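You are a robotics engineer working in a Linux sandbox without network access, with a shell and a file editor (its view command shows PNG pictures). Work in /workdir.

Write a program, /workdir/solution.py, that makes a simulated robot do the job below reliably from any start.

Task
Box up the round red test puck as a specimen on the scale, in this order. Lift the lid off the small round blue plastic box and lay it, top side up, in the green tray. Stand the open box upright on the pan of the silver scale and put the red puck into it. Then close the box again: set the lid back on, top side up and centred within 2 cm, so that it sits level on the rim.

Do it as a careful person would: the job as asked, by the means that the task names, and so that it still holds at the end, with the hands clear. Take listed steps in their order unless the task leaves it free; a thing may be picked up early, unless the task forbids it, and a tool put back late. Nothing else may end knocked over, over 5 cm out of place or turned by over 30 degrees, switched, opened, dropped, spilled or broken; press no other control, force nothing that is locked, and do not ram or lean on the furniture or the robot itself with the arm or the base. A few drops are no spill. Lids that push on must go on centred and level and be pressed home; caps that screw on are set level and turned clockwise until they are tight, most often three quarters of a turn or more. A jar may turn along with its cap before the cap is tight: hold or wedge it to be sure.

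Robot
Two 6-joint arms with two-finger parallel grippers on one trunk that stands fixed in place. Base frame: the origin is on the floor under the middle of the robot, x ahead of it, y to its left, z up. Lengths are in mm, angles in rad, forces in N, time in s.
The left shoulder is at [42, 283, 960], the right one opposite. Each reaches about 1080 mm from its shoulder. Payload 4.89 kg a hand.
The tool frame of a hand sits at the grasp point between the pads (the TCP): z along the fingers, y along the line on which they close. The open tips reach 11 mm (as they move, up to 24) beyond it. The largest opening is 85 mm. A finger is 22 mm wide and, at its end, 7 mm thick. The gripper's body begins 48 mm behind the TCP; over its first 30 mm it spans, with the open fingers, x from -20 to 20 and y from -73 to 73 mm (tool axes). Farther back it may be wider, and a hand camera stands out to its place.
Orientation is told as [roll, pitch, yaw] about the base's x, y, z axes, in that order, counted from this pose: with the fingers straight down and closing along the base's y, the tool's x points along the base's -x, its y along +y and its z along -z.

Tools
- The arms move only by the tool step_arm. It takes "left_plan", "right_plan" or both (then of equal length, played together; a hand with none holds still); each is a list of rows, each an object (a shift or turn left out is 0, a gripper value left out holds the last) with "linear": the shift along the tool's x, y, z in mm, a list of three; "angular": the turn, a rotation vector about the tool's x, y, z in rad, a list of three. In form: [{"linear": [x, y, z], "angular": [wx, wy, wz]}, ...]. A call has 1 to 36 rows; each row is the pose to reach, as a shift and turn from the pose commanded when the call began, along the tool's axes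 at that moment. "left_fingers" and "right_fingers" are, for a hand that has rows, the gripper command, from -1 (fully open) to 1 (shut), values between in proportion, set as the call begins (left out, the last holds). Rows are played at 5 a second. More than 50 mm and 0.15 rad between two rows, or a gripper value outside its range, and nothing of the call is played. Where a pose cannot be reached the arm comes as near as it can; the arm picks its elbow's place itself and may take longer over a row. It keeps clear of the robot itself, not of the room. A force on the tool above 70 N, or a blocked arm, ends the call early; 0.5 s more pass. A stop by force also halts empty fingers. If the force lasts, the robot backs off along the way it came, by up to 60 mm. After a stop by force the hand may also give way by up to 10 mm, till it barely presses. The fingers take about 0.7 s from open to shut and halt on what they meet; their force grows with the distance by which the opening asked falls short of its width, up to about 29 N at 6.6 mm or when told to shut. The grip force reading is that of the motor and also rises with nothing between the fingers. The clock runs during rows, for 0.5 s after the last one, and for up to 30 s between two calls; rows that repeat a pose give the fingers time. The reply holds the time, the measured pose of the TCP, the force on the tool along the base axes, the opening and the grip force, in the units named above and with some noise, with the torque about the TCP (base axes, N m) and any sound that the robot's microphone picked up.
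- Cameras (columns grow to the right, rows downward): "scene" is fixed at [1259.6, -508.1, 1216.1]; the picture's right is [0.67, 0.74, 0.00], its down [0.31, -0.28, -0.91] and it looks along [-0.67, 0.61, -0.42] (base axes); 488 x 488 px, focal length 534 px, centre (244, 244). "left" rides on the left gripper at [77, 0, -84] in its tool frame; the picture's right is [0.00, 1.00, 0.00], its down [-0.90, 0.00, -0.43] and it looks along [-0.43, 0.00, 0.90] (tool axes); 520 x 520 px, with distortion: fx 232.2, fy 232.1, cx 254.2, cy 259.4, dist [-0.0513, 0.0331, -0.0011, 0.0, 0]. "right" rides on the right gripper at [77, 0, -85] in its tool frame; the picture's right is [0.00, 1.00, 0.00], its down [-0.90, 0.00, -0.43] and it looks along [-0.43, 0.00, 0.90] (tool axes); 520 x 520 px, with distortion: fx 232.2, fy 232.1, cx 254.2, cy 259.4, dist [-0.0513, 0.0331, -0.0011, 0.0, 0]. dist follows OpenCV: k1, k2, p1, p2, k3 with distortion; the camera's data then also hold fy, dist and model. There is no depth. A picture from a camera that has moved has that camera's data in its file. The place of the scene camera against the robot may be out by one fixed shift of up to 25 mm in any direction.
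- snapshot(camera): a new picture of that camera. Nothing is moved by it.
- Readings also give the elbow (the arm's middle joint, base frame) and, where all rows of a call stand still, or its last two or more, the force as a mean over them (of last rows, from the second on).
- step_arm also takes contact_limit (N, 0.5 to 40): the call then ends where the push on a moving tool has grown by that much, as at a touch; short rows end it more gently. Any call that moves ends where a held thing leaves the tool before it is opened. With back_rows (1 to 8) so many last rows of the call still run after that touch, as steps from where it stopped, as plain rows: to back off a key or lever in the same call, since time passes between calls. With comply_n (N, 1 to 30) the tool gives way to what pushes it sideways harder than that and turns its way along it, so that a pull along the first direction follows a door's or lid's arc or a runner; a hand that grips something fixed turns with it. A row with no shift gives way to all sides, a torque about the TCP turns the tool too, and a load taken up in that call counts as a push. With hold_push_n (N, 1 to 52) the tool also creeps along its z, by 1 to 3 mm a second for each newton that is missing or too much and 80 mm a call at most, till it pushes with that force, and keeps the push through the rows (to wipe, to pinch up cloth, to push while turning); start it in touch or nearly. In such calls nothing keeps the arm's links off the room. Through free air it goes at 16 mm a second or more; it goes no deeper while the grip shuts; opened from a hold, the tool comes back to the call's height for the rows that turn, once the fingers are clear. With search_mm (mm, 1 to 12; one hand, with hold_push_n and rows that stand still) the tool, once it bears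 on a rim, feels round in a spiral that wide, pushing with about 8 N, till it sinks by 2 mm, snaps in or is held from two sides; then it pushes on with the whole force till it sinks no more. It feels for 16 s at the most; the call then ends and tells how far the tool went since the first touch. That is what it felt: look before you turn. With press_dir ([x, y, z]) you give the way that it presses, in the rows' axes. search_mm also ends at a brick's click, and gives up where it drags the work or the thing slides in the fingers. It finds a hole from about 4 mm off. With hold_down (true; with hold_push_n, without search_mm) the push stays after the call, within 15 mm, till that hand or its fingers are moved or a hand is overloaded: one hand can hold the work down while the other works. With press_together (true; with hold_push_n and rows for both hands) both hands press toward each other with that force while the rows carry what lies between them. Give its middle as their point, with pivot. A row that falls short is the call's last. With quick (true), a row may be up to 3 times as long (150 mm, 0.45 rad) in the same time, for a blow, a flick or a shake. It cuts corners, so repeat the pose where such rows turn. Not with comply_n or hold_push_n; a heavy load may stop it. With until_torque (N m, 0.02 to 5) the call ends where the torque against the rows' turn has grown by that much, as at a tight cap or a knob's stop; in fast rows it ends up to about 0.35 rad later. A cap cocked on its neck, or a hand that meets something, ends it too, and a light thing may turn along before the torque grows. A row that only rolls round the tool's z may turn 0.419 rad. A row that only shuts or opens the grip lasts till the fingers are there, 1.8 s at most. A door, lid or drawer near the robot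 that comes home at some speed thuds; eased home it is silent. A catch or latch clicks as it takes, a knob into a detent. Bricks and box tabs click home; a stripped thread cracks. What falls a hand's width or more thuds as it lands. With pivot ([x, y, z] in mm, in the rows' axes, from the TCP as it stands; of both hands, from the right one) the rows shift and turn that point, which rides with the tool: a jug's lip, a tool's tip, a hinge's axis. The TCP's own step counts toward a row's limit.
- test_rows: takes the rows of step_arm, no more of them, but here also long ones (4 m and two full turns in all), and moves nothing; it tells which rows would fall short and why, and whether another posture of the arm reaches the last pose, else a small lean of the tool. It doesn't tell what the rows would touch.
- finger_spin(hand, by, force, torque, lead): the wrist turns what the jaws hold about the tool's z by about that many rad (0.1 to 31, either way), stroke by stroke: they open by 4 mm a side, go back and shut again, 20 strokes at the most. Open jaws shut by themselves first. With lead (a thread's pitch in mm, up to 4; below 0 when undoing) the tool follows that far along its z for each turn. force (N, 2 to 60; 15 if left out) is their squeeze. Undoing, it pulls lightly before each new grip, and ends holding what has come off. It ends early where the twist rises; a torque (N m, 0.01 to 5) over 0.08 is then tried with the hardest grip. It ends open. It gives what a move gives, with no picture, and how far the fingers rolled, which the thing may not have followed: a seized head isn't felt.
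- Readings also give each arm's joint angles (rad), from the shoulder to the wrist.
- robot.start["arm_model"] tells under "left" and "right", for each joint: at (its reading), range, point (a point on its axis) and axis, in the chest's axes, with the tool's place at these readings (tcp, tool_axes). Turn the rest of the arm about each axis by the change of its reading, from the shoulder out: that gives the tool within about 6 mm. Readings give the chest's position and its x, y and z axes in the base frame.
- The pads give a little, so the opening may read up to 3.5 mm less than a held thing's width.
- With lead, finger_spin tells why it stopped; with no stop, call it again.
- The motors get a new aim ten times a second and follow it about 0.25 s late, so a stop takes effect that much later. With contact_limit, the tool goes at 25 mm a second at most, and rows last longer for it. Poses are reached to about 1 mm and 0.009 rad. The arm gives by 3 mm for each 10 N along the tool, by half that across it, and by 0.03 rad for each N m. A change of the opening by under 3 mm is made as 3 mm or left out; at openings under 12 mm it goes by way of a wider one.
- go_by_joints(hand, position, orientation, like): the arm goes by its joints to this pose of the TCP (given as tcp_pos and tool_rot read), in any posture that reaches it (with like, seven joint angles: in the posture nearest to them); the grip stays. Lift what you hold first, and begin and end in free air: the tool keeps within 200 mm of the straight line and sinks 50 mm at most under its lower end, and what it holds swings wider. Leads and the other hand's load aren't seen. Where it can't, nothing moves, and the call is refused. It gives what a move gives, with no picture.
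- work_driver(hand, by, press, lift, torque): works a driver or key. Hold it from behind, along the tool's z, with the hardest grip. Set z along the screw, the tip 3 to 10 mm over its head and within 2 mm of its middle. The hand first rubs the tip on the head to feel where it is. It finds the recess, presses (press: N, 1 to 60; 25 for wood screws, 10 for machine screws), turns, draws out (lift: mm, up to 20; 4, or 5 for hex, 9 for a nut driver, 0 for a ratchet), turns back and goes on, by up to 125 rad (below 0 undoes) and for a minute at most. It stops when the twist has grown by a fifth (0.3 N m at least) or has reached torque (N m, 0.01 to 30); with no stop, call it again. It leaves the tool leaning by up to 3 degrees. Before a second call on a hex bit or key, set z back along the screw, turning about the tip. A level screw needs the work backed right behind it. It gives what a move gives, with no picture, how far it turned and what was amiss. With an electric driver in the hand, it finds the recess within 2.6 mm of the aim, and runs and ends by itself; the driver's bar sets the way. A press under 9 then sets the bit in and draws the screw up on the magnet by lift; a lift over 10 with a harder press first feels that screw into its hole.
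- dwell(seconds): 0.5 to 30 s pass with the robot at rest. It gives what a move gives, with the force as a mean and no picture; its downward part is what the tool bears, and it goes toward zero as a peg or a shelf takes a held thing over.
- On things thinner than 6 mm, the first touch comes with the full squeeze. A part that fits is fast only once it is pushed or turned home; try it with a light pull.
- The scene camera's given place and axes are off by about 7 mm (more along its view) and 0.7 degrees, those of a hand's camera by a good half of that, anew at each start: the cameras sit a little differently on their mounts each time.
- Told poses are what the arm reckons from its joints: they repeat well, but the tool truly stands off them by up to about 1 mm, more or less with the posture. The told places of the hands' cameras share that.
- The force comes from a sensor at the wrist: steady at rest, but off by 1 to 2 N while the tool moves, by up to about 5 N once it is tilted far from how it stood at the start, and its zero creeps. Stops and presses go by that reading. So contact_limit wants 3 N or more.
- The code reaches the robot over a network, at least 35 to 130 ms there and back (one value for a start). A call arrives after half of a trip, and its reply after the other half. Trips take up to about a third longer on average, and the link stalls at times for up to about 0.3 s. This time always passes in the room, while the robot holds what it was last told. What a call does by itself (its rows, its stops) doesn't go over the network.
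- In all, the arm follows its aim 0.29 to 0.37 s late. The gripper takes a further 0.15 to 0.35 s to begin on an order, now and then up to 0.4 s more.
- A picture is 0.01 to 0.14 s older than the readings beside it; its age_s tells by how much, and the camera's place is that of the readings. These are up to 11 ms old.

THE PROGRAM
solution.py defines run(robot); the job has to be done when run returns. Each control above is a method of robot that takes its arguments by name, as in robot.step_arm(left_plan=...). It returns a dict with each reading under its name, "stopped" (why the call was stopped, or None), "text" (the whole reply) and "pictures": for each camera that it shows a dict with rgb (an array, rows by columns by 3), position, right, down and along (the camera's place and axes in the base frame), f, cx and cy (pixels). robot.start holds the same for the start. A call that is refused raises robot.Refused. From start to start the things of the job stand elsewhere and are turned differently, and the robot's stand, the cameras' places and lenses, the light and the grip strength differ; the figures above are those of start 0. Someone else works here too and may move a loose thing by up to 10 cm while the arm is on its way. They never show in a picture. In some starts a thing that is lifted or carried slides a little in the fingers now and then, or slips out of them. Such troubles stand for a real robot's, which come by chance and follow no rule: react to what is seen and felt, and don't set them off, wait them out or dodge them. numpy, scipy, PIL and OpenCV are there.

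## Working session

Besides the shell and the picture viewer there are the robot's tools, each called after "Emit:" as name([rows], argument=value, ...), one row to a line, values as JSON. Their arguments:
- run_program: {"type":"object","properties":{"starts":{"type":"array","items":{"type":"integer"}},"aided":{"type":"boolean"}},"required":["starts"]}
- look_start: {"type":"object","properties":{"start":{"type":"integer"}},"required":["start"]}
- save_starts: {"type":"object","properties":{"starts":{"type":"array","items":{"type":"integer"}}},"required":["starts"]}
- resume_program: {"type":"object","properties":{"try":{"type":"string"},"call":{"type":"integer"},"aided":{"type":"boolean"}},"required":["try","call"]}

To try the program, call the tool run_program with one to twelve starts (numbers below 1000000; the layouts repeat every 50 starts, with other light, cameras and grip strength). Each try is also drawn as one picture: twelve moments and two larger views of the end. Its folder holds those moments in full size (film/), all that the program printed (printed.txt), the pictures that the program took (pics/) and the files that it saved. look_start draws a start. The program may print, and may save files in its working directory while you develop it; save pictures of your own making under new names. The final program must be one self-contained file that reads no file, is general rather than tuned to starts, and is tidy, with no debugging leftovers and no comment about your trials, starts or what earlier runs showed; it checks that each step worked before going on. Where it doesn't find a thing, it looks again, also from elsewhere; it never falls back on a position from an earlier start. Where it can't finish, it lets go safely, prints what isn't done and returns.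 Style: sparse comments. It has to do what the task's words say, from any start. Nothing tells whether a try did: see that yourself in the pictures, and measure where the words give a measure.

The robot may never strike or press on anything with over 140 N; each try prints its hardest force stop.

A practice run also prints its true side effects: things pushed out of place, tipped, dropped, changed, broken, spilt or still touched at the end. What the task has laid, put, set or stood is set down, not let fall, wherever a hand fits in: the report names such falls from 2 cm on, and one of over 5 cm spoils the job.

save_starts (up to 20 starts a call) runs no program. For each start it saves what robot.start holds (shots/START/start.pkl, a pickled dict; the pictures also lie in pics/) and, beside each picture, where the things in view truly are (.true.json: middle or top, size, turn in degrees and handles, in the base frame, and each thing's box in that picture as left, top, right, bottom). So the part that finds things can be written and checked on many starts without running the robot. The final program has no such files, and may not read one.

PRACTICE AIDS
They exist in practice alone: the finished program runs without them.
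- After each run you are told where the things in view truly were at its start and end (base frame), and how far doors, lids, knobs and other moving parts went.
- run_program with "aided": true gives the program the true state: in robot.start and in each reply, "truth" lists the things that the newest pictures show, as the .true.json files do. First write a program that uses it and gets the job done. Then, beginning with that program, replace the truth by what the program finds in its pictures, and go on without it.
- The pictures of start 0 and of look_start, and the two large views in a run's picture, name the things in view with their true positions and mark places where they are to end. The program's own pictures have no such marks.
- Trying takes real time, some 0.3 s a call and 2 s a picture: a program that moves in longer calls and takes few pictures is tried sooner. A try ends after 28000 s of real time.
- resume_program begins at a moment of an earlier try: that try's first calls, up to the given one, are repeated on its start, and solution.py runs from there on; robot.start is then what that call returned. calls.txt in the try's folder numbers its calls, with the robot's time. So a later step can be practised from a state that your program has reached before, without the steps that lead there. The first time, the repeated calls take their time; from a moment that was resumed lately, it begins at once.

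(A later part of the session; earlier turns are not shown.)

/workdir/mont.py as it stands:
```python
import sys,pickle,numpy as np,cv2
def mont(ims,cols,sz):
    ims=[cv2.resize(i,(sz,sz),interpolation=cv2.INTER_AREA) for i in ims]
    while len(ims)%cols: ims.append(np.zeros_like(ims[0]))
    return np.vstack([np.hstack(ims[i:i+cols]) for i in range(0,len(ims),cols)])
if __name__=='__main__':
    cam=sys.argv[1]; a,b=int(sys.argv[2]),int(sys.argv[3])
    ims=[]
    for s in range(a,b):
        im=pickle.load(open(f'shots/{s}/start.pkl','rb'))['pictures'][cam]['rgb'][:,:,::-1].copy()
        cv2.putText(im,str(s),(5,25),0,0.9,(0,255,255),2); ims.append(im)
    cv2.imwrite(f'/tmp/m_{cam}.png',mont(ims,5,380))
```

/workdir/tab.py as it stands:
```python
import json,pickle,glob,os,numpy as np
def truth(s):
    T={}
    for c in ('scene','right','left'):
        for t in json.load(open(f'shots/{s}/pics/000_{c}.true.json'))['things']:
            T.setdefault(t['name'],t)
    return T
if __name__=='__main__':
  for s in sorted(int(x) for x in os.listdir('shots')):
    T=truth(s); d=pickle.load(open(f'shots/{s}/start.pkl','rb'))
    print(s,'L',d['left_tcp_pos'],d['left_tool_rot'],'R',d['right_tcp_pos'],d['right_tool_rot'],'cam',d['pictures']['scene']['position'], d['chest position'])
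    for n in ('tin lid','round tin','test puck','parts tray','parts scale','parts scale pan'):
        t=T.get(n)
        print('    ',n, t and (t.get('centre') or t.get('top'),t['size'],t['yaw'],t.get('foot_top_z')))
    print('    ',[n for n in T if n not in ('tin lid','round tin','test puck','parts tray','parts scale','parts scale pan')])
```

```bash
cd /workdir; ls -R runs/003_start0 | head -80; cat runs/003_start0/printed.txt | head -130; cat runs/003_start0/calls.txt
```

```text
runs/003_start0:
calls.txt
film
film.png
pics
printed.txt
solution.py

runs/003_start0/film:
00_0s.png
01_6s.png
02_13s.png
03_23s.png
04_28s.png
05_28s.png
06_30s.png
07_36s.png
08_41s.png
09_47s.png
10_48s.png
11_49s.png

runs/003_start0/pics:
000_left.json
000_left.png
000_right.json
000_right.png
000_scene.json
000_scene.png
002_left.json
002_left.png
016_left.json
016_left.png
018_left.json
018_left.png
021_left.json
021_left.png
024_left.json
024_left.png
025_scene.json
025_scene.png
027_scene.json
027_scene.png
028_right.json
028_right.png
030_left.json
030_left.png
034_left.json
034_left.png
037_left.json
037_left.png
038_scene.json
038_scene.png
040_left.json
040_left.png
042_left.json
042_left.png
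045_left.json
045_left.png
046_scene.json
046_scene.png
cmd [792. -57. 900.] got [791.8, -57.5, 899.7] [0.004, 0.005, -0.404] F [-0.1, 0.0, 0.0] gap 85.1 0.0 t 2.6 None [] 1.5
t: 2.6
left_tcp_pos: [791.8, -57.5, 899.7]
left_tool_rot: [0.004, 0.005, -0.404]
left_wrist_force: [-0.1, 0.0, 0.0]
left_moment: [-0.01, -0.03, -0.01]
left_finger_gap: 85.1
left_grasp_force: 0.0
left_joint angles: [0.424, 1.072, 0.0, 0.552, 1.62, 1.574, 0.023]
left_elbow: [397.1, 260.1, 1162.8]
right_tcp_pos: [603.9, -252.3, 1074.3]
right_tool_rot: [0.0, 0.0, 0.0]
right_wrist_force: [-0.4, -0.1, -0.2]
right_moment: [0.0, -0.06, 0.01]
right_finger_gap: 85.1
right_grasp_force: 0.1
right_joint angles: [0.061, 0.157, 0.0, 1.578, 1.733, 1.571, 0.061]
right_elbow: [126.0, -408.9, 1380.0]
left joints allow a turn about the tool's z of: [2.967, -2.967]
chest position: [0.2, -0.3, 960.0]
chest axes: [[1.0, -0.0001, -0.0001], [0.0001, 1.0, 0.0001], [0.0001, -0.0001, 1.0]]
dict_keys(['stopped', 'text', 't', 'left_tcp_pos', 'left_tool_rot', 'left_wrist_force', 'left_moment', 'left_finger_gap', 'left_grasp_force', 'left_joint angles', 'left_elbow', 'right_tcp_pos', 'right_tool_rot', 'right_wrist_force', 'right_moment', 'right_finger_gap', 'right_grasp_force', 'right_joint angles', 'right_elbow', "left joints allow a turn about the tool's z of", 'chest position', 'chest axes', 'truth', 'pictures'])
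taken dict_keys(['stopped', 'text', 'taken', 'truth', 'pictures'])
{'stopped': None, 'text': 'left hand would fall short: row 1 (row 1: joint 3 at its end (1 is at the shoulder); short by 266.0 mm and 0.0 rad; no clear posture reaches the last pose from here)', 'left hand would fall short': 'row 1 (row 1: joint 3 at its end (1 is at the shoulder); short by 266.0 mm and 0.0 rad; no clear posture reaches the last pose from here)', 'truth': [{'name': 'tin lid', 'centre': [792.0, -57.0, 795.0], 'size': [69.0, 69.0, 10.0], 'yaw': -45.0, 'tilt': 0, 'foot_top_z': [790.0, 800.0]}, {'name': 'parts tray', 'centre': [602.0, 13.0, 780.0], 'size': [130.0, 110.0, 40.0], 'yaw': -14.0, 'tilt': 0, 'foot_top_z': [760.0, 800.0]}, {'name': 'round tin', 'centre': [792.0, -57.0, 775.0], 'size': [64.0, 64.0, 30.0], 'yaw': -45.0, 'tilt': 0, 'foot_top_z': [760.0, 790.0]}, {'name': 'parts scale pan', 'top': [822.0, 236.0, 778.0], 'size': [146.0, 140.0], 'yaw': -42.0}, {'name': 'test puck', 'centre': [964.0, -58.0, 772.0], 'size': [50.0, 50.0, 24.0], 'yaw': -147.0, 'tilt': 0, 'foot_top_z': [760.0, 784.0]}, {'name': 'brass insert', 'centre': [964.0, -58.0, 781.0], 'moves': 'slides', 'axis': [0.0, 0.0, -1.0], 'now': 0.0, 'shut_open': [0.0, 5.0]}, {'name': 'parts scale tare button', 'centre': [793.0, 122.0, 779.0], 'handles': [[793.0, 122.0, 781.0]], 'moves': 'slides', 'axis': [0.0, 0.0, -1.0], 'now': -0.0, 'shut_open': [0.0, 2.0]}, {'name': 'usb meter', 'centre': [976.0, 25.0, 765.0], 'size': [11.0, 24.0, 68.0], 'yaw': 155.0, 'tilt': 90, 'foot_top_z': [760.0, 771.0]}, {'name': 'parts scale', 'centre': [810.0, 223.0, 769.0], 'size': [170.0, 220.0, 18.0], 'yaw': -42.0, 'tilt': 0, 'foot_top_z': [760.0, 778.0]}, {'name': 'green charger prongs', 'centre': [1036.0, 128.0, 775.0], 'handles': [[1045.0, 124.0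, 775.0]], 'moves': 'turns', 'axis': [0.0, 0.0, -1.0], 'pivot': [1027.0, 132.0, 775.0], 'now': 0.0, 'shut_open': [0.0, 90.0]}, {'name': 'usb charger', 'centre': [1036.0, 152.0, 775.0], 'size': [52.0, 30.0, 50.0], 'yaw': -25.0, 'tilt': 90, 'foot_top_z': [760.0, 790.0]}, {'name': 'parts tray', 'centre': [1153.0, 28.0, 780.0], 'size': [130.0, 110.0, 40.0], 'yaw': -48.0, 'tilt': 0, 'foot_top_z': [760.0, 800.0]}, {'name': 'left case latch', 'centre': [1157.0, -248.0, 894.0], 'handles': [[1150.0, -254.0, 918.0]], 'moves': 'turns', 'axis': [0.67, -0.75, 0.0], 'pivot': [1158.0, -247.0, 863.0], 'now': 0.0, 'shut_open': [0.0, 80.0]}], 'pictures': {}}
cmd [792. -57. 900.] got [791.7, -57.3, 899.9] [0.002, 0.003, -0.404] F [-0.1, 0.2, 0.2] gap 21.3 0.2 t 5.5 None [] 1.4
cmd [792. -57. 900.] got [791.7, -57.3, 899.9] [0.002, 0.003, -0.404] F [0.0, 0.2, 0.3] gap 68.3 0.1 t 7.9 None [] 1.7
cmd [792. -57. 900.] got [791.7, -57.3, 899.9] [0.002, 0.003, -0.404] F [0.2, 0.4, 0.2] gap 42.3 0.0 t 10.3 None [] 1.3
cmd [792. -57. 900.] got [791.7, -57.3, 899.9] [0.002, 0.003, -0.404] F [-0.1, 0.3, 0.1] gap 0.0 24.0 t 12.9 None [] 1.5
cmd [792. -57. 840.] got [792.0, -57.6, 840.0] [0.002, 0.003, -0.404] F [0.6, 0.2, 0.3] gap 0.0 23.7 t 14.1 None [] 1.0
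cmd [792. -57. 810.] got [792.4, -57.8, 824.0] [0.002, 0.002, -0.403] F [-0.1, -0.4, 1.0] gap 0.0 18.7 t 16.3 stopped in row 8 (left hand): the force on the tool changed by as much as was asked; the commanded pose now lies on the row's line, as far along as the tool got [] 2.0
t: 16.3
left_tcp_pos: [792.4, -57.8, 824.0]
left_tool_rot: [0.002, 0.002, -0.403]
left_wrist_force: [-0.1, -0.4, 1.0]
left_moment: [0.06, -0.04, 0.0]
left_finger_gap: 0.0
left_grasp_force: 18.7
left_joint angles: [0.424, 1.114, 0.0, 0.668, 1.778, 1.573, 0.023]
left_elbow: [405.0, 256.9, 1148.1]
right_tcp_pos: [603.9, -252.1, 1074.4]
right_tool_rot: [0.0, 0.0, 0.0]
right_wrist_force: [-0.2, 0.1, 0.3]
right_moment: [-0.02, -0.01, 0.01]
right_finger_gap: 85.1
right_grasp_force: 0.0
right_joint angles: [0.061, 0.157, 0.0, 1.578, 1.733, 1.571, 0.061]
right_elbow: [126.0, -408.9, 1380.0]
left joints allow a turn about the tool's z of: [2.967, -2.967]
chest position: [0.1, -0.2, 960.0]
chest axes: [[1.0, 0.0, 0.0], [0.0, 1.0, 0.0], [0.0, 0.0, 1.0]]
stopped in row 8 (left hand): the force on the tool changed by as much as was asked; the commanded pose now lies on the row's line, as far along as the tool got
t: 17.9
left_tcp_pos: [792.3, -57.8, 824.0]
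left_tool_rot: [0.002, 0.003, -0.403]
left_wrist_force: [-0.2, -0.1, 0.3]
left_mean force: [-0.15, -0.11, 0.54]
left_moment: [0.02, -0.04, 0.0]
left_finger_gap: 0.0
left_grasp_force: 18.7
left_joint angles: [0.424, 1.114, 0.0, 0.667, 1.777, 1.573, 0.023]
left_elbow: [405.0, 256.9, 1148.1]
right_tcp_pos: [603.9, -252.1, 1074.4]
right_tool_rot: [0.0, 0.0, 0.0]
right_wrist_force: [-0.1, -0.1, 0.3]
right_mean force: [-0.22, 0.0, 0.29]
right_moment: [0.01, 0.0, 0.01]
right_finger_gap: 85.1
right_grasp_force: 0.1
right_joint angles: [0.061, 0.157, 0.0, 1.578, 1.733, 1.571, 0.061]
right_elbow: [126.0, -408.9, 1380.0]
chest position: [0.1, -0.2, 960.0]
chest axes: [[1.0, 0.0, 0.0], [0.0, 1.0, 0.0], [0.0, 0.0, 1.0]]
cmd [792. -57. 850.] got [791.7, -55.9, 849.6] [0.002, 0.003, -0.403] F [-0.4, 0.3, 0.0] gap 0.0 23.6 t 18.9 None [] 1.1
cmd [792. -57. 850.] got [791.6, -56.3, 849.7] [0.002, 0.003, -0.403] F [-0.3, 0.0, -0.4] gap 84.8 0.0 t 21.6 None [] 1.4
cmd [792. -57. 809.] got [792.0, -56.6, 808.3] [0.002, 0.003, -0.403] F [-0.1, 0.1, 0.4] gap 84.8 0.1 t 22.9 None [] 0.7
cmd [792. -57. 809.] got [792.0, -56.5, 808.4] [0.002, 0.003, -0.403] F [0.2, 0.3, 0.3] gap 68.9 29.0 t 25.8 None [] 2.1
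cmd [792. -57. 900.] got [791.7, -56.5, 899.3] [0.002, 0.003, -0.403] F [0.3, 0.0, -0.7] gap 68.9 29.1 t 28.1 None [] 1.9
cmd [ 792.  -57. 1100.] got [790.0, -55.9, 1017.0] [0.0, -0.004, -0.403] F [0.1, 0.3, -0.5] gap 68.9 29.1 t 30.2 None [] 1.9
cmd [602.  13. 850.] got [605.4, 11.0, 781.4] [0.007, 0.005, 1.33] F [7.6, -4.1, 30.9] gap 61.3 22.1 t 35.0 None [] 4.4
cmd [602.  13. 800.] got [606.2, 10.8, 770.7] [-0.014, 0.004, 1.335] F [-0.2, 0.1, 1.8] gap 80.1 1.6 t 36.4 stopped in row 3 (left hand): the force on the tool passed its limit at 77 N (the readings are from after the stop); the commanded pose is now the measured one [] 1.8
t: 36.4
left_tcp_pos: [606.2, 10.8, 770.7]
left_tool_rot: [-0.014, 0.004, 1.335]
left_wrist_force: [-0.2, 0.1, 1.8]
left_moment: [-0.02, -0.04, -0.02]
left_finger_gap: 80.1
left_grasp_force: 1.6
left_joint angles: [0.445, 0.719, 0.0, 1.607, 2.34, 1.571, 1.78]
left_elbow: [309.0, 292.9, 1280.0]
right_tcp_pos: [604.4, -252.2, 1074.2]
right_tool_rot: [0.0, 0.0, 0.0]
right_wrist_force: [0.2, 0.2, 0.4]
right_moment: [-0.04, 0.01, 0.0]
right_finger_gap: 85.1
right_grasp_force: 0.0
right_joint angles: [0.061, 0.157, 0.0, 1.578, 1.733, 1.571, 0.061]
right_elbow: [126.0, -408.9, 1380.0]
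left joints allow a turn about the tool's z of: [4.712, -1.222]
chest position: [0.6, -0.3, 960.0]
chest axes: [[1.0, 0.0001, -0.0006], [-0.0001, 1.0, 0.0002], [0.0006, -0.0002, 1.0]]
stops so far: 1, the hardest at 77 N
stopped in row 3 (left hand): the force on the tool passed its limit at 77 N (the readings are from after the stop); the commanded pose is now the measured one
cmd [602.  13. 765.] got [604.7, 11.3, 782.4] [0.002, 0.007, 1.334] F [-1.6, 2.1, 21.7] gap 59.1 15.1 t 37.3 stopped in row 1 (left hand): the force on the tool changed by as much as was asked; the commanded pose now lies on the row's line, as far along as the tool got [] 1.4
t: 37.3
left_tcp_pos: [604.7, 11.3, 782.4]
left_tool_rot: [0.002, 0.007, 1.334]
left_wrist_force: [-1.6, 2.1, 21.7]
left_moment: [0.26, 0.5, -0.02]
left_finger_gap: 59.1
left_grasp_force: 15.1
left_joint angles: [0.443, 0.702, 0.0, 1.595, 2.297, 1.564, 1.775]
left_elbow: [305.0, 296.2, 1283.9]
right_tcp_pos: [603.4, -252.1, 1074.7]
right_tool_rot: [0.0, 0.0, 0.0]
right_wrist_force: [-0.1, -0.5, 0.2]
right_moment: [0.06, -0.01, 0.0]
right_finger_gap: 85.1
right_grasp_force: 0.1
right_joint angles: [0.061, 0.157, 0.0, 1.576, 1.733, 1.571, 0.061]
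right_elbow: [126.0, -408.9, 1380.0]
left joints allow a turn about the tool's z of: [4.712, -1.222]
chest position: [-0.3, -0.2, 960.0]
chest axes: [[1.0, 0.0, 0.0005], [0.0, 1.0, 0.0], [-0.0005, 0.0, 1.0]]
stops so far: 1, the hardest at 77 N
stopped in row 1 (left hand): the force on the tool changed by as much as was asked; the commanded pose now lies on the row's line, as far along as the tool got
cmd [604.7  11.3 782.4] got [605.6, 10.5, 788.9] [0.01, 0.005, 1.337] F [0.0, 0.1, 0.1] gap 79.2 0.1 t 41.5 None [] 3.9
cmd [602.  13. 880.] got [601.4, 13.7, 873.0] [-0.011, 0.007, 1.328] F [-0.2, 0.4, -0.2] gap 79.2 0.1 t 43.2 None [] 1.3
cmd [792. -57. 880.] got [790.6, -57.5, 874.4] [0.003, -0.007, -0.404] F [-0.2, 0.4, -0.1] gap 85.1 0.0 t 46.8 None [] 3.1
cmd [792. -57. 830.] got [791.1, -57.7, 824.9] [0.003, -0.009, -0.401] F [0.2, 0.2, 0.1] gap 85.1 0.1 t 48.1 None [] 1.2
1 2.6 s step_arm
2 2.7 s snapshot
3 2.9 s test_rows
4 5.5 s step_arm
5 7.9 s step_arm
6 10.3 s step_arm
7 12.9 s step_arm
8 14.1 s step_arm
9 16.3 s step_arm
10 17.9 s dwell
11 18.9 s step_arm
12 21.6 s step_arm
13 21.7 s snapshot
14 22.9 s step_arm
15 23.1 s snapshot
16 25.8 s step_arm
17 25.9 s snapshot
18 28.1 s step_arm
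19 28.3 s snapshot
20 28.4 s snapshot
21 30.2 s step_arm
22 30.4 s snapshot
23 30.6 s snapshot
24 35.0 s step_arm
25 35.1 s snapshot
26 36.4 s step_arm
27 37.3 s step_arm
28 37.4 s snapshot
29 41.5 s step_arm
30 41.6 s snapshot
31 41.8 s snapshot
32 43.2 s step_arm
33 43.4 s snapshot
34 46.8 s step_arm
35 46.9 s snapshot
36 48.1 s step_arm
37 48.3 s snapshot
38 48.5 s snapshot
```

View /workdir/runs/003_start0/film.png

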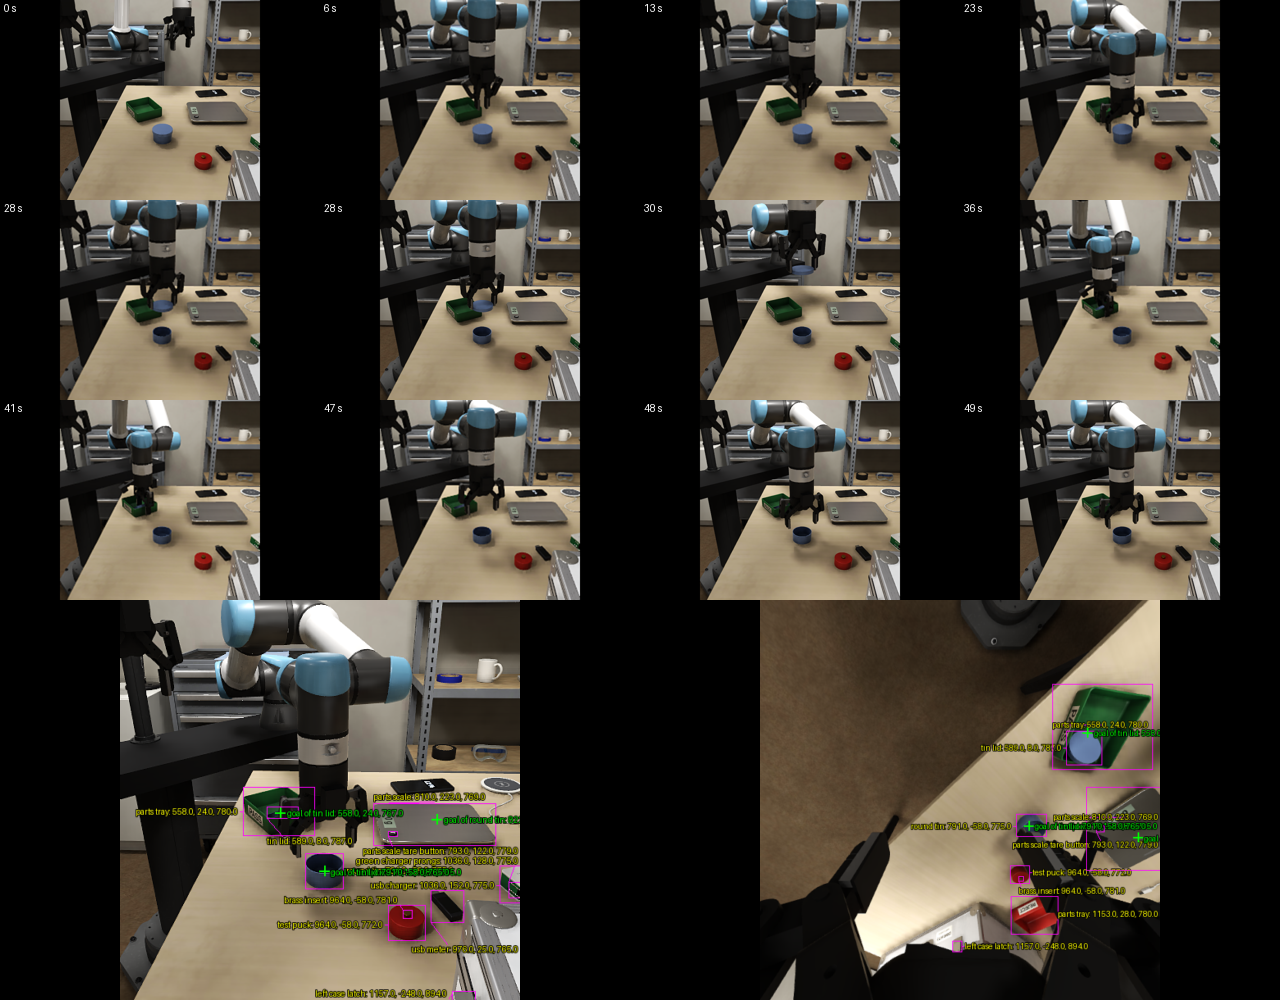

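```bash
cd /workdir; cat > m2.py <<'E'
import sys,cv2,numpy as np
from mont import mont
d=sys.argv[1]; cols=int(sys.argv[2]); sz=int(sys.argv[3])
ims=[]
for n in sys.argv[4:]:
    im=cv2.imread(f'{d}/{n}' if n.endswith('png') else f'{d}/{n}.png'); cv2.putText(im,n,(5,20),0,0.6,(0,255,255),1); ims.append(im)
cv2.imwrite('/tmp/a.png',mont(ims,cols,sz))
E
python3 m2.py runs/003_start0/pics 3 520 002_left 016_left 018_left 021_left 024_left 025_scene 027_scene 042_left 045_left
```

```text
(no output)
```

View /tmp/a.png

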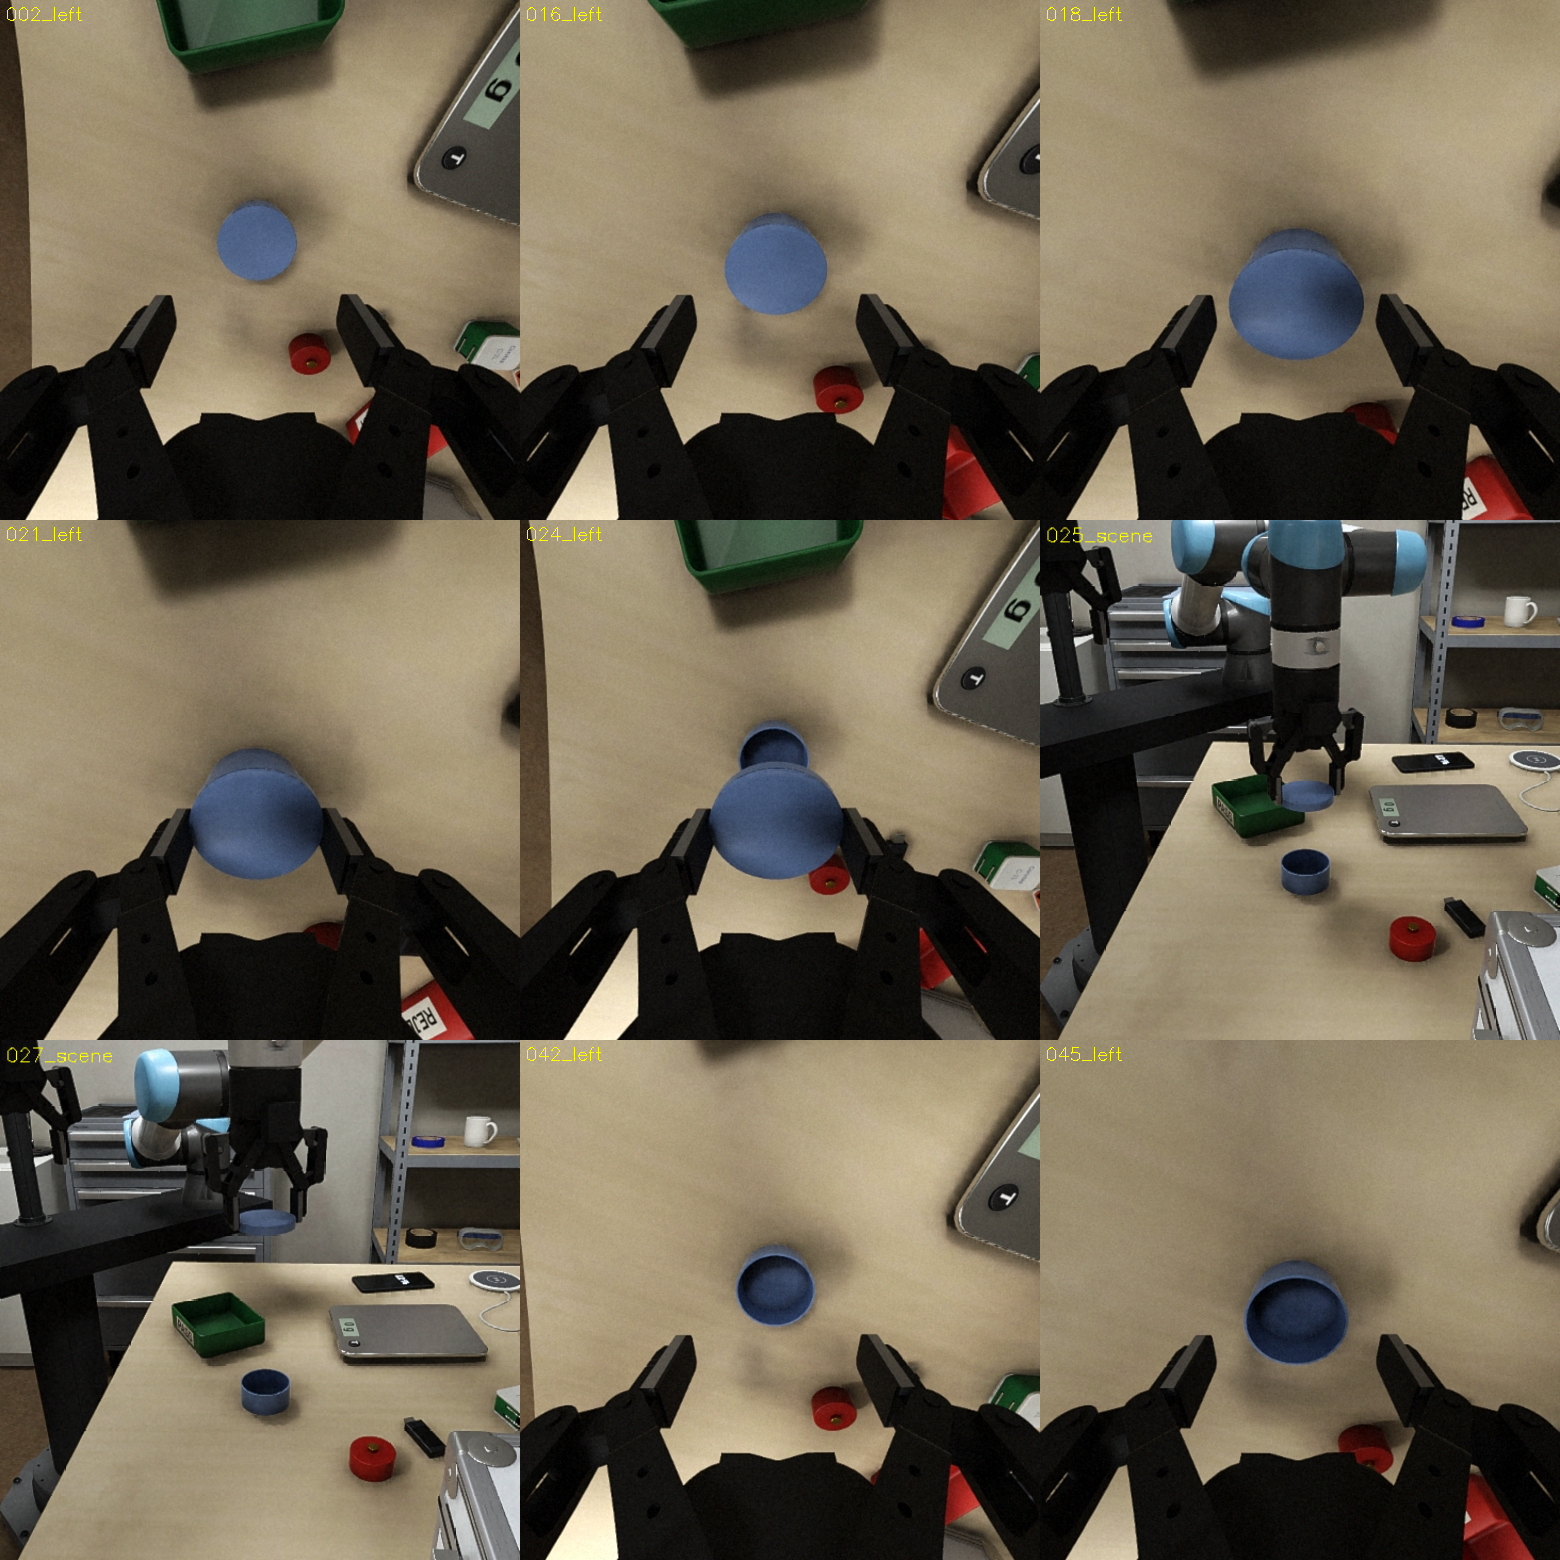

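```bash
cd /workdir; cat > dev.py <<'E'
import numpy as np, cv2, pickle, json
from scipy.spatial.transform import Rotation as Rot
from tab import truth
from mont import mont
R0=np.diag([-1.,1,-1])
def start(s): return pickle.load(open(f'/workdir/shots/{s}/start.pkl','rb'))
def proj(pic,P):
    A=np.array([pic['right'],pic['down'],pic['along']]); q=(np.atleast_2d(P)-pic['position'])@A.T
    K=np.array([[pic['f'],0,pic['cx']],[0,pic.get('fy',pic['f']),pic['cy']],[0,0,1.]])
    return cv2.projectPoints(q,np.zeros(3),np.zeros(3),K,np.array(pic.get('dist',np.zeros(5)),float))[0][:,0]
E
cat > t1.py <<'E'
from dev import *
ims=[]
for s in (0,1,2,3,6,13):
    d=start(s);h='left';pic=d['pictures'][h]
    R=Rot.from_euler('xyz',d[h+'_tool_rot']).as_matrix()@R0;p=np.array(d[h+'_tcp_pos'])
    print(s,(R.T@(pic['position']-p)).round(1),(R.T@pic['along']).round(3),pic['f'],pic['cx'],pic['cy'],pic['dist'])
    k=5
    im=cv2.resize((255*(pic['rgb'][:,:,::-1]/255.)**.6).astype(np.uint8),None,fx=k,fy=k,interpolation=cv2.INTER_CUBIC)
    for sg in (1,-1):
        P=np.array([[11,49.5,-10],[11,49.5,11],[11,42.5,11],[-11,42.5,11],[-11,42.5,-26]])*[1,sg,1]
        uv=proj(pic,P@R.T+p)
        cv2.polylines(im,[np.round((uv+.5)*k-.5).astype(np.int32)],False,(0,0,255),1)
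    im=im[275*k:400*k]
    ims.append(np.hstack([im[:,105*k:200*k],im[:,320*k:415*k]]))
cv2.imwrite('/tmp/a.png',np.vstack([np.hstack(ims[i:i+2]) for i in (0,2,4)]))
for s in range(40):
    d=start(s)
    for h in ('left','right'):
        pic=d['pictures'][h];R=Rot.from_euler('xyz',d[h+'_tool_rot']).as_matrix()@R0;p=np.array(d[h+'_tcp_pos'])
        if s%4==0: print(s,h,(R.T@(pic['position']-p)).round(1),(R.T@pic['along']).round(3),pic['f'],pic['rgb'].shape,d['pictures']['scene']['f'],d['pictures']['scene'].get('dist'))
E
python3 t1.py
```

```text
0 [ 76.3   0.3 -84.1] [-0.43  -0.     0.903] 232.2 254.2 259.4 [-0.0513  0.0331 -0.0011  0.      0.    ]
1 [ 76.4   0.8 -84.5] [-0.431 -0.     0.902] 232.2 254.2 259.4 [-0.0513  0.0331 -0.0011  0.      0.    ]
2 [ 77.2   0.8 -83.9] [-0.431  0.001  0.902] 232.2 254.2 259.4 [-0.0513  0.0331 -0.0011  0.      0.    ]
3 [ 77.2   0.5 -84.5] [-0.43  -0.     0.903] 232.2 254.2 259.4 [-0.0513  0.0331 -0.0011  0.      0.    ]
6 [ 76.    0.3 -84.5] [-0.429 -0.001  0.903] 232.2 254.2 259.4 [-0.0513  0.0331 -0.0011  0.      0.    ]
13 [ 77.2   0.  -84.3] [-0.43   0.002  0.903] 232.2 254.2 259.4 [-0.0513  0.0331 -0.0011  0.      0.    ]
0 left [ 76.3   0.3 -84.1] [-0.43  -0.     0.903] 232.2 (520, 520, 3) 534.4 None
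0 right [ 76.9  -0.4 -84.8] [-0.429 -0.     0.903] 232.2 (520, 520, 3) 534.4 None
4 left [ 76.4  -0.2 -84.2] [-0.431 -0.001  0.902] 232.2 (520, 520, 3) 562.6 None
4 right [ 76.8   0.  -84.9] [-0.431 -0.002  0.902] 232.2 (520, 520, 3) 562.6 None
8 left [ 75.9  -0.6 -83.8] [-0.429 -0.     0.903] 232.2 (520, 520, 3) 451.4 None
8 right [ 76.7   0.5 -84.8] [-0.429 -0.001  0.903] 232.2 (520, 520, 3) 451.4 None
12 left [ 76.1  -0.3 -84.3] [-0.429 -0.001  0.903] 232.2 (520, 520, 3) 582.4 None
12 right [ 77.    0.2 -84.9] [-0.43  -0.001  0.903] 232.2 (520, 520, 3) 582.4 None
16 left [ 76.7  -1.1 -84.3] [-0.431  0.     0.902] 232.2 (520, 520, 3) 670.4 None
16 right [ 77.    0.3 -85. ] [-0.431  0.     0.902] 232.2 (520, 520, 3) 670.4 None
20 left [ 77.2   0.3 -84.2] [-0.43   0.     0.903] 232.2 (520, 520, 3) 568.2 None
20 right [ 76.4  -0.1 -84.8] [-0.429 -0.     0.903] 232.2 (520, 520, 3) 568.2 None
24 left [ 76.7   0.5 -84.4] [-0.431  0.     0.902] 232.2 (520, 520, 3) 514.4 None
24 right [ 76.9  -0.5 -84.9] [-0.43   0.001  0.903] 232.2 (520, 520, 3) 514.4 None
28 left [ 77.2  -0.8 -84.2] [-0.429  0.     0.903] 232.2 (520, 520, 3) 527.2 None
28 right [ 76.8   0.3 -85. ] [-0.429 -0.001  0.903] 232.2 (520, 520, 3) 527.2 None
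32 left [ 76.3   0.6 -84. ] [-0.43   0.     0.903] 232.2 (520, 520, 3) 563.2 None
32 right [ 77.   -0.3 -84.8] [-0.429  0.     0.903] 232.2 (520, 520, 3) 563.2 None
36 left [ 77.2   0.3 -84. ] [-0.431 -0.     0.902] 232.2 (520, 520, 3) 627.3 None
36 right [ 76.5  -0.  -84.8] [-0.431 -0.     0.902] 232.2 (520, 520, 3) 627.3 None
```

View /tmp/a.png

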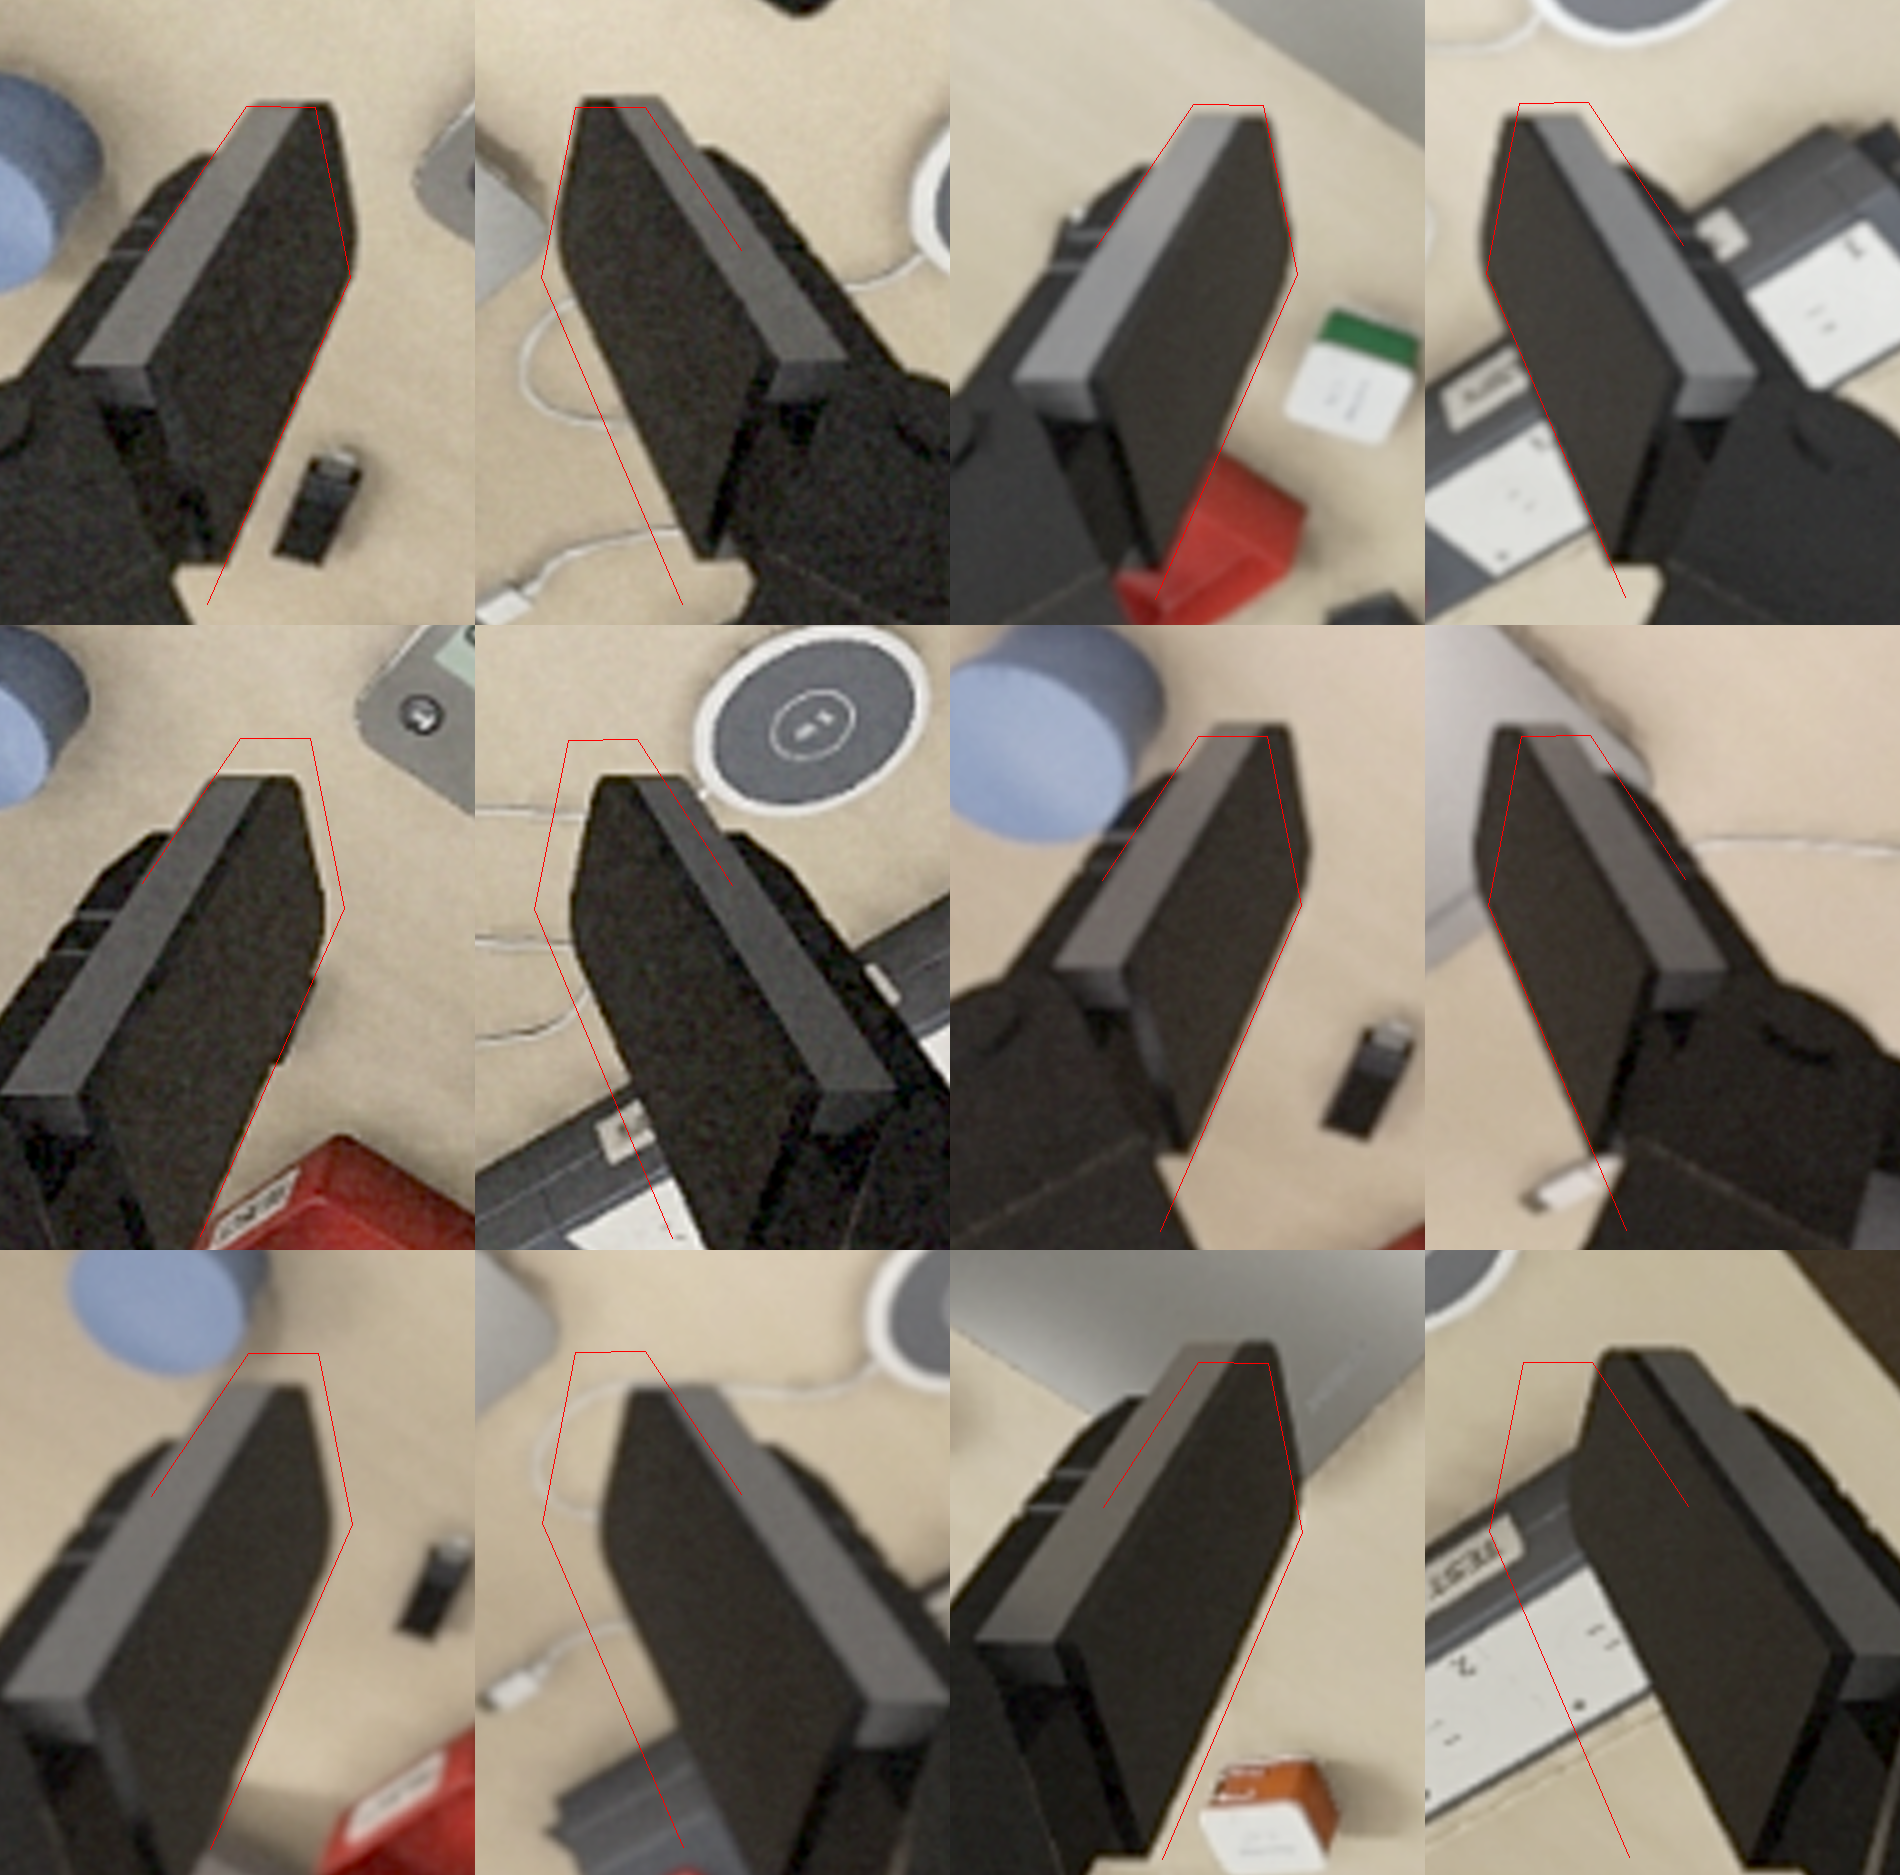

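```bash
cd /workdir; cat > t2.py <<'E'
from dev import *
def rect(pic,z,c,yaw,half=450,px=2.):
    g=np.arange(-half,half,px);U,V=np.meshgrid(g[::-1],g[::-1],indexing='ij')
    P=np.stack([c[0]+np.cos(yaw)*U-np.sin(yaw)*V,c[1]+np.sin(yaw)*U+np.cos(yaw)*V,0*U+z],-1).reshape(-1,3)
    uv=proj(pic,P).reshape(*U.shape,2).astype(np.float32)
    uv[((P-pic['position'])@pic['along']).reshape(U.shape)<10]=-1
    return cv2.remap(pic['rgb'],uv[...,0],uv[...,1],cv2.INTER_LINEAR)
ims=[]
for s,c in ((17,'right'),(17,'left'),(16,'scene'),(39,'scene'),(7,'right'),(14,'scene')):
    T=truth(s);t=T['round tin'];yaw=np.radians(t['yaw']+90);cc=np.array(t['centre'][:2],float)
    im=rect(start(s)['pictures'][c],760,cc,yaw,600)[:,:,::-1].copy()
    for k in range(40):
        T2=truth(k);t2=T2['round tin'];y2=np.radians(t2['yaw']+90)
        for n,col in (('test puck',(0,0,255)),('parts tray',(0,255,0))):
            d=np.array(T2[n]['centre'][:2])-t2['centre'][:2]
            u=d@[np.cos(y2),np.sin(y2)];v=d@[-np.sin(y2),np.cos(y2)]
            cv2.circle(im,(int(300-v/2),int(300-u/2)),2,col,-1)
    ims.append(im)
cv2.imwrite('/tmp/a.png',mont(ims,3,600))
S={}
for s in range(40):
    T=truth(s);d=start(s)
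    for c,pic in d['pictures'].items():
        im=cv2.GaussianBlur(pic['rgb'].astype(np.float32),(0,0),1)
        def at(n,P):
            uv=proj(pic,np.array(P,float))[0]
            if 0<=uv[0]<480 and 0<=uv[1]<(480 if c=='scene' else 280): S.setdefault((n,c=='scene'),[]).append(im[int(uv[1]),int(uv[0])])
        t=np.array(T['tin lid']['centre']);at('lid',t+[0,0,5])
        at('puck',np.array(T['test puck']['centre'])+[15,0,8]);at('tray',T['parts tray']['centre']);at('pan',T['parts scale pan']['top'])
        at('table',t+[40,50,-35]) if c!='scene' else None
        if c=='scene':
            u=pic['position']-t;u[2]=0;u/=np.linalg.norm(u);at('side',t+32*u-[0,0,22]);at('table',t+70*u-[0,0,35])
for k,v in sorted(S.items()):
    v=np.array(v);r,g,b=v.T;m=v.max(1)+10
    print(k,len(v))
    for n,f in (('max',m-10),('blue',(b-np.maximum(r,g))/m),('red',(r-np.maximum(b,g))/m),('green',(g-np.maximum(r,b))/m),('yel',(r-b)/m)):
        print('     ',n,np.percentile(f,[0,5,50,95,100]).round(2))
E
python3 t2.py
```

```text
('lid', False) 20
      max [106.59 132.19 167.72 202.78 208.5 ]
      blue [0.16 0.17 0.23 0.27 0.28]
      red [-0.43 -0.41 -0.36 -0.29 -0.28]
      green [-0.28 -0.27 -0.23 -0.17 -0.16]
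      yel [-0.43 -0.41 -0.36 -0.29 -0.28]
('lid', True) 40
      max [ 49.73  60.04 152.22 208.05 211.34]
      blue [0.08 0.09 0.2  0.26 0.29]
      red [-0.46 -0.39 -0.31 -0.15 -0.11]
      green [-0.29 -0.26 -0.2  -0.09 -0.08]
      yel [-0.46 -0.39 -0.31 -0.15 -0.11]
('pan', False) 7
      max [ 70.37  77.   157.23 176.03 176.38]
      blue [-0.18 -0.16 -0.06 -0.02 -0.02]
      red [-0.01 -0.    0.02  0.06  0.06]
      green [-0.06 -0.06 -0.02  0.    0.01]
      yel [0.02 0.02 0.06 0.16 0.18]
('pan', True) 40
      max [ 38.74  48.76 102.96 230.87 254.82]
      blue [-0.22 -0.17 -0.1  -0.    0.01]
      red [-0.05 -0.02  0.03  0.07  0.08]
      green [-0.08 -0.07 -0.03  0.01  0.02]
      yel [-0.05 -0.    0.1   0.17  0.22]
('puck', False) 9
      max [123.51 126.25 158.97 198.62 212.63]
      blue [-0.85 -0.85 -0.82 -0.75 -0.74]
      red [0.71 0.72 0.77 0.79 0.79]
      green [-0.79 -0.79 -0.77 -0.72 -0.71]
      yel [0.74 0.75 0.82 0.85 0.85]
('puck', True) 40
      max [ 31.92  50.44 106.41 160.26 217.65]
      blue [-0.84 -0.82 -0.72 -0.26  0.01]
      red [-0.01  0.11  0.66  0.79  0.81]
      green [-0.81 -0.79 -0.66 -0.11 -0.02]
      yel [-0.01  0.26  0.72  0.82  0.84]
('side', True) 40
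      max [ 25.69  28.64  60.27 176.91 188.94]
      blue [-0.44 -0.34 -0.06  0.22  0.23]
      red [-0.55 -0.35  0.    0.14  0.17]
      green [-0.23 -0.22 -0.09 -0.01  0.44]
      yel [-0.38 -0.31  0.    0.33  0.36]
('table', False) 16
      max [119.08 129.17 156.47 186.   204.97]
      blue [-0.35 -0.33  0.04  0.24  0.26]
      red [-0.4  -0.39 -0.04  0.12  0.13]
      green [-0.26 -0.24 -0.12 -0.04 -0.04]
      yel [-0.4  -0.39 -0.04  0.33  0.35]
('table', True) 40
      max [ 48.96 128.41 165.71 207.44 209.37]
      blue [-0.45 -0.36 -0.27 -0.16 -0.15]
      red [-0.55  0.04  0.09  0.14  0.17]
      green [-0.17 -0.14 -0.09 -0.04  0.45]
      yel [-0.1   0.15  0.26  0.35  0.37]
('tray', False) 58
      max [ 61.58  73.29 101.53 143.05 149.7 ]
      blue [-0.52 -0.49 -0.42 -0.28 -0.16]
      red [-0.65 -0.6  -0.48 -0.36 -0.24]
      green [0.16 0.27 0.41 0.49 0.52]
      yel [-0.19 -0.14 -0.08 -0.01  0.08]
('tray', True) 40
      max [ 36.03  45.18  82.5  118.08 125.26]
      blue [-0.56 -0.5  -0.43 -0.36 -0.11]
      red [-0.61 -0.6  -0.49 -0.39  0.03]
      green [-0.03  0.36  0.43  0.5   0.56]
      yel [-0.17 -0.12 -0.06  0.04  0.11]
```

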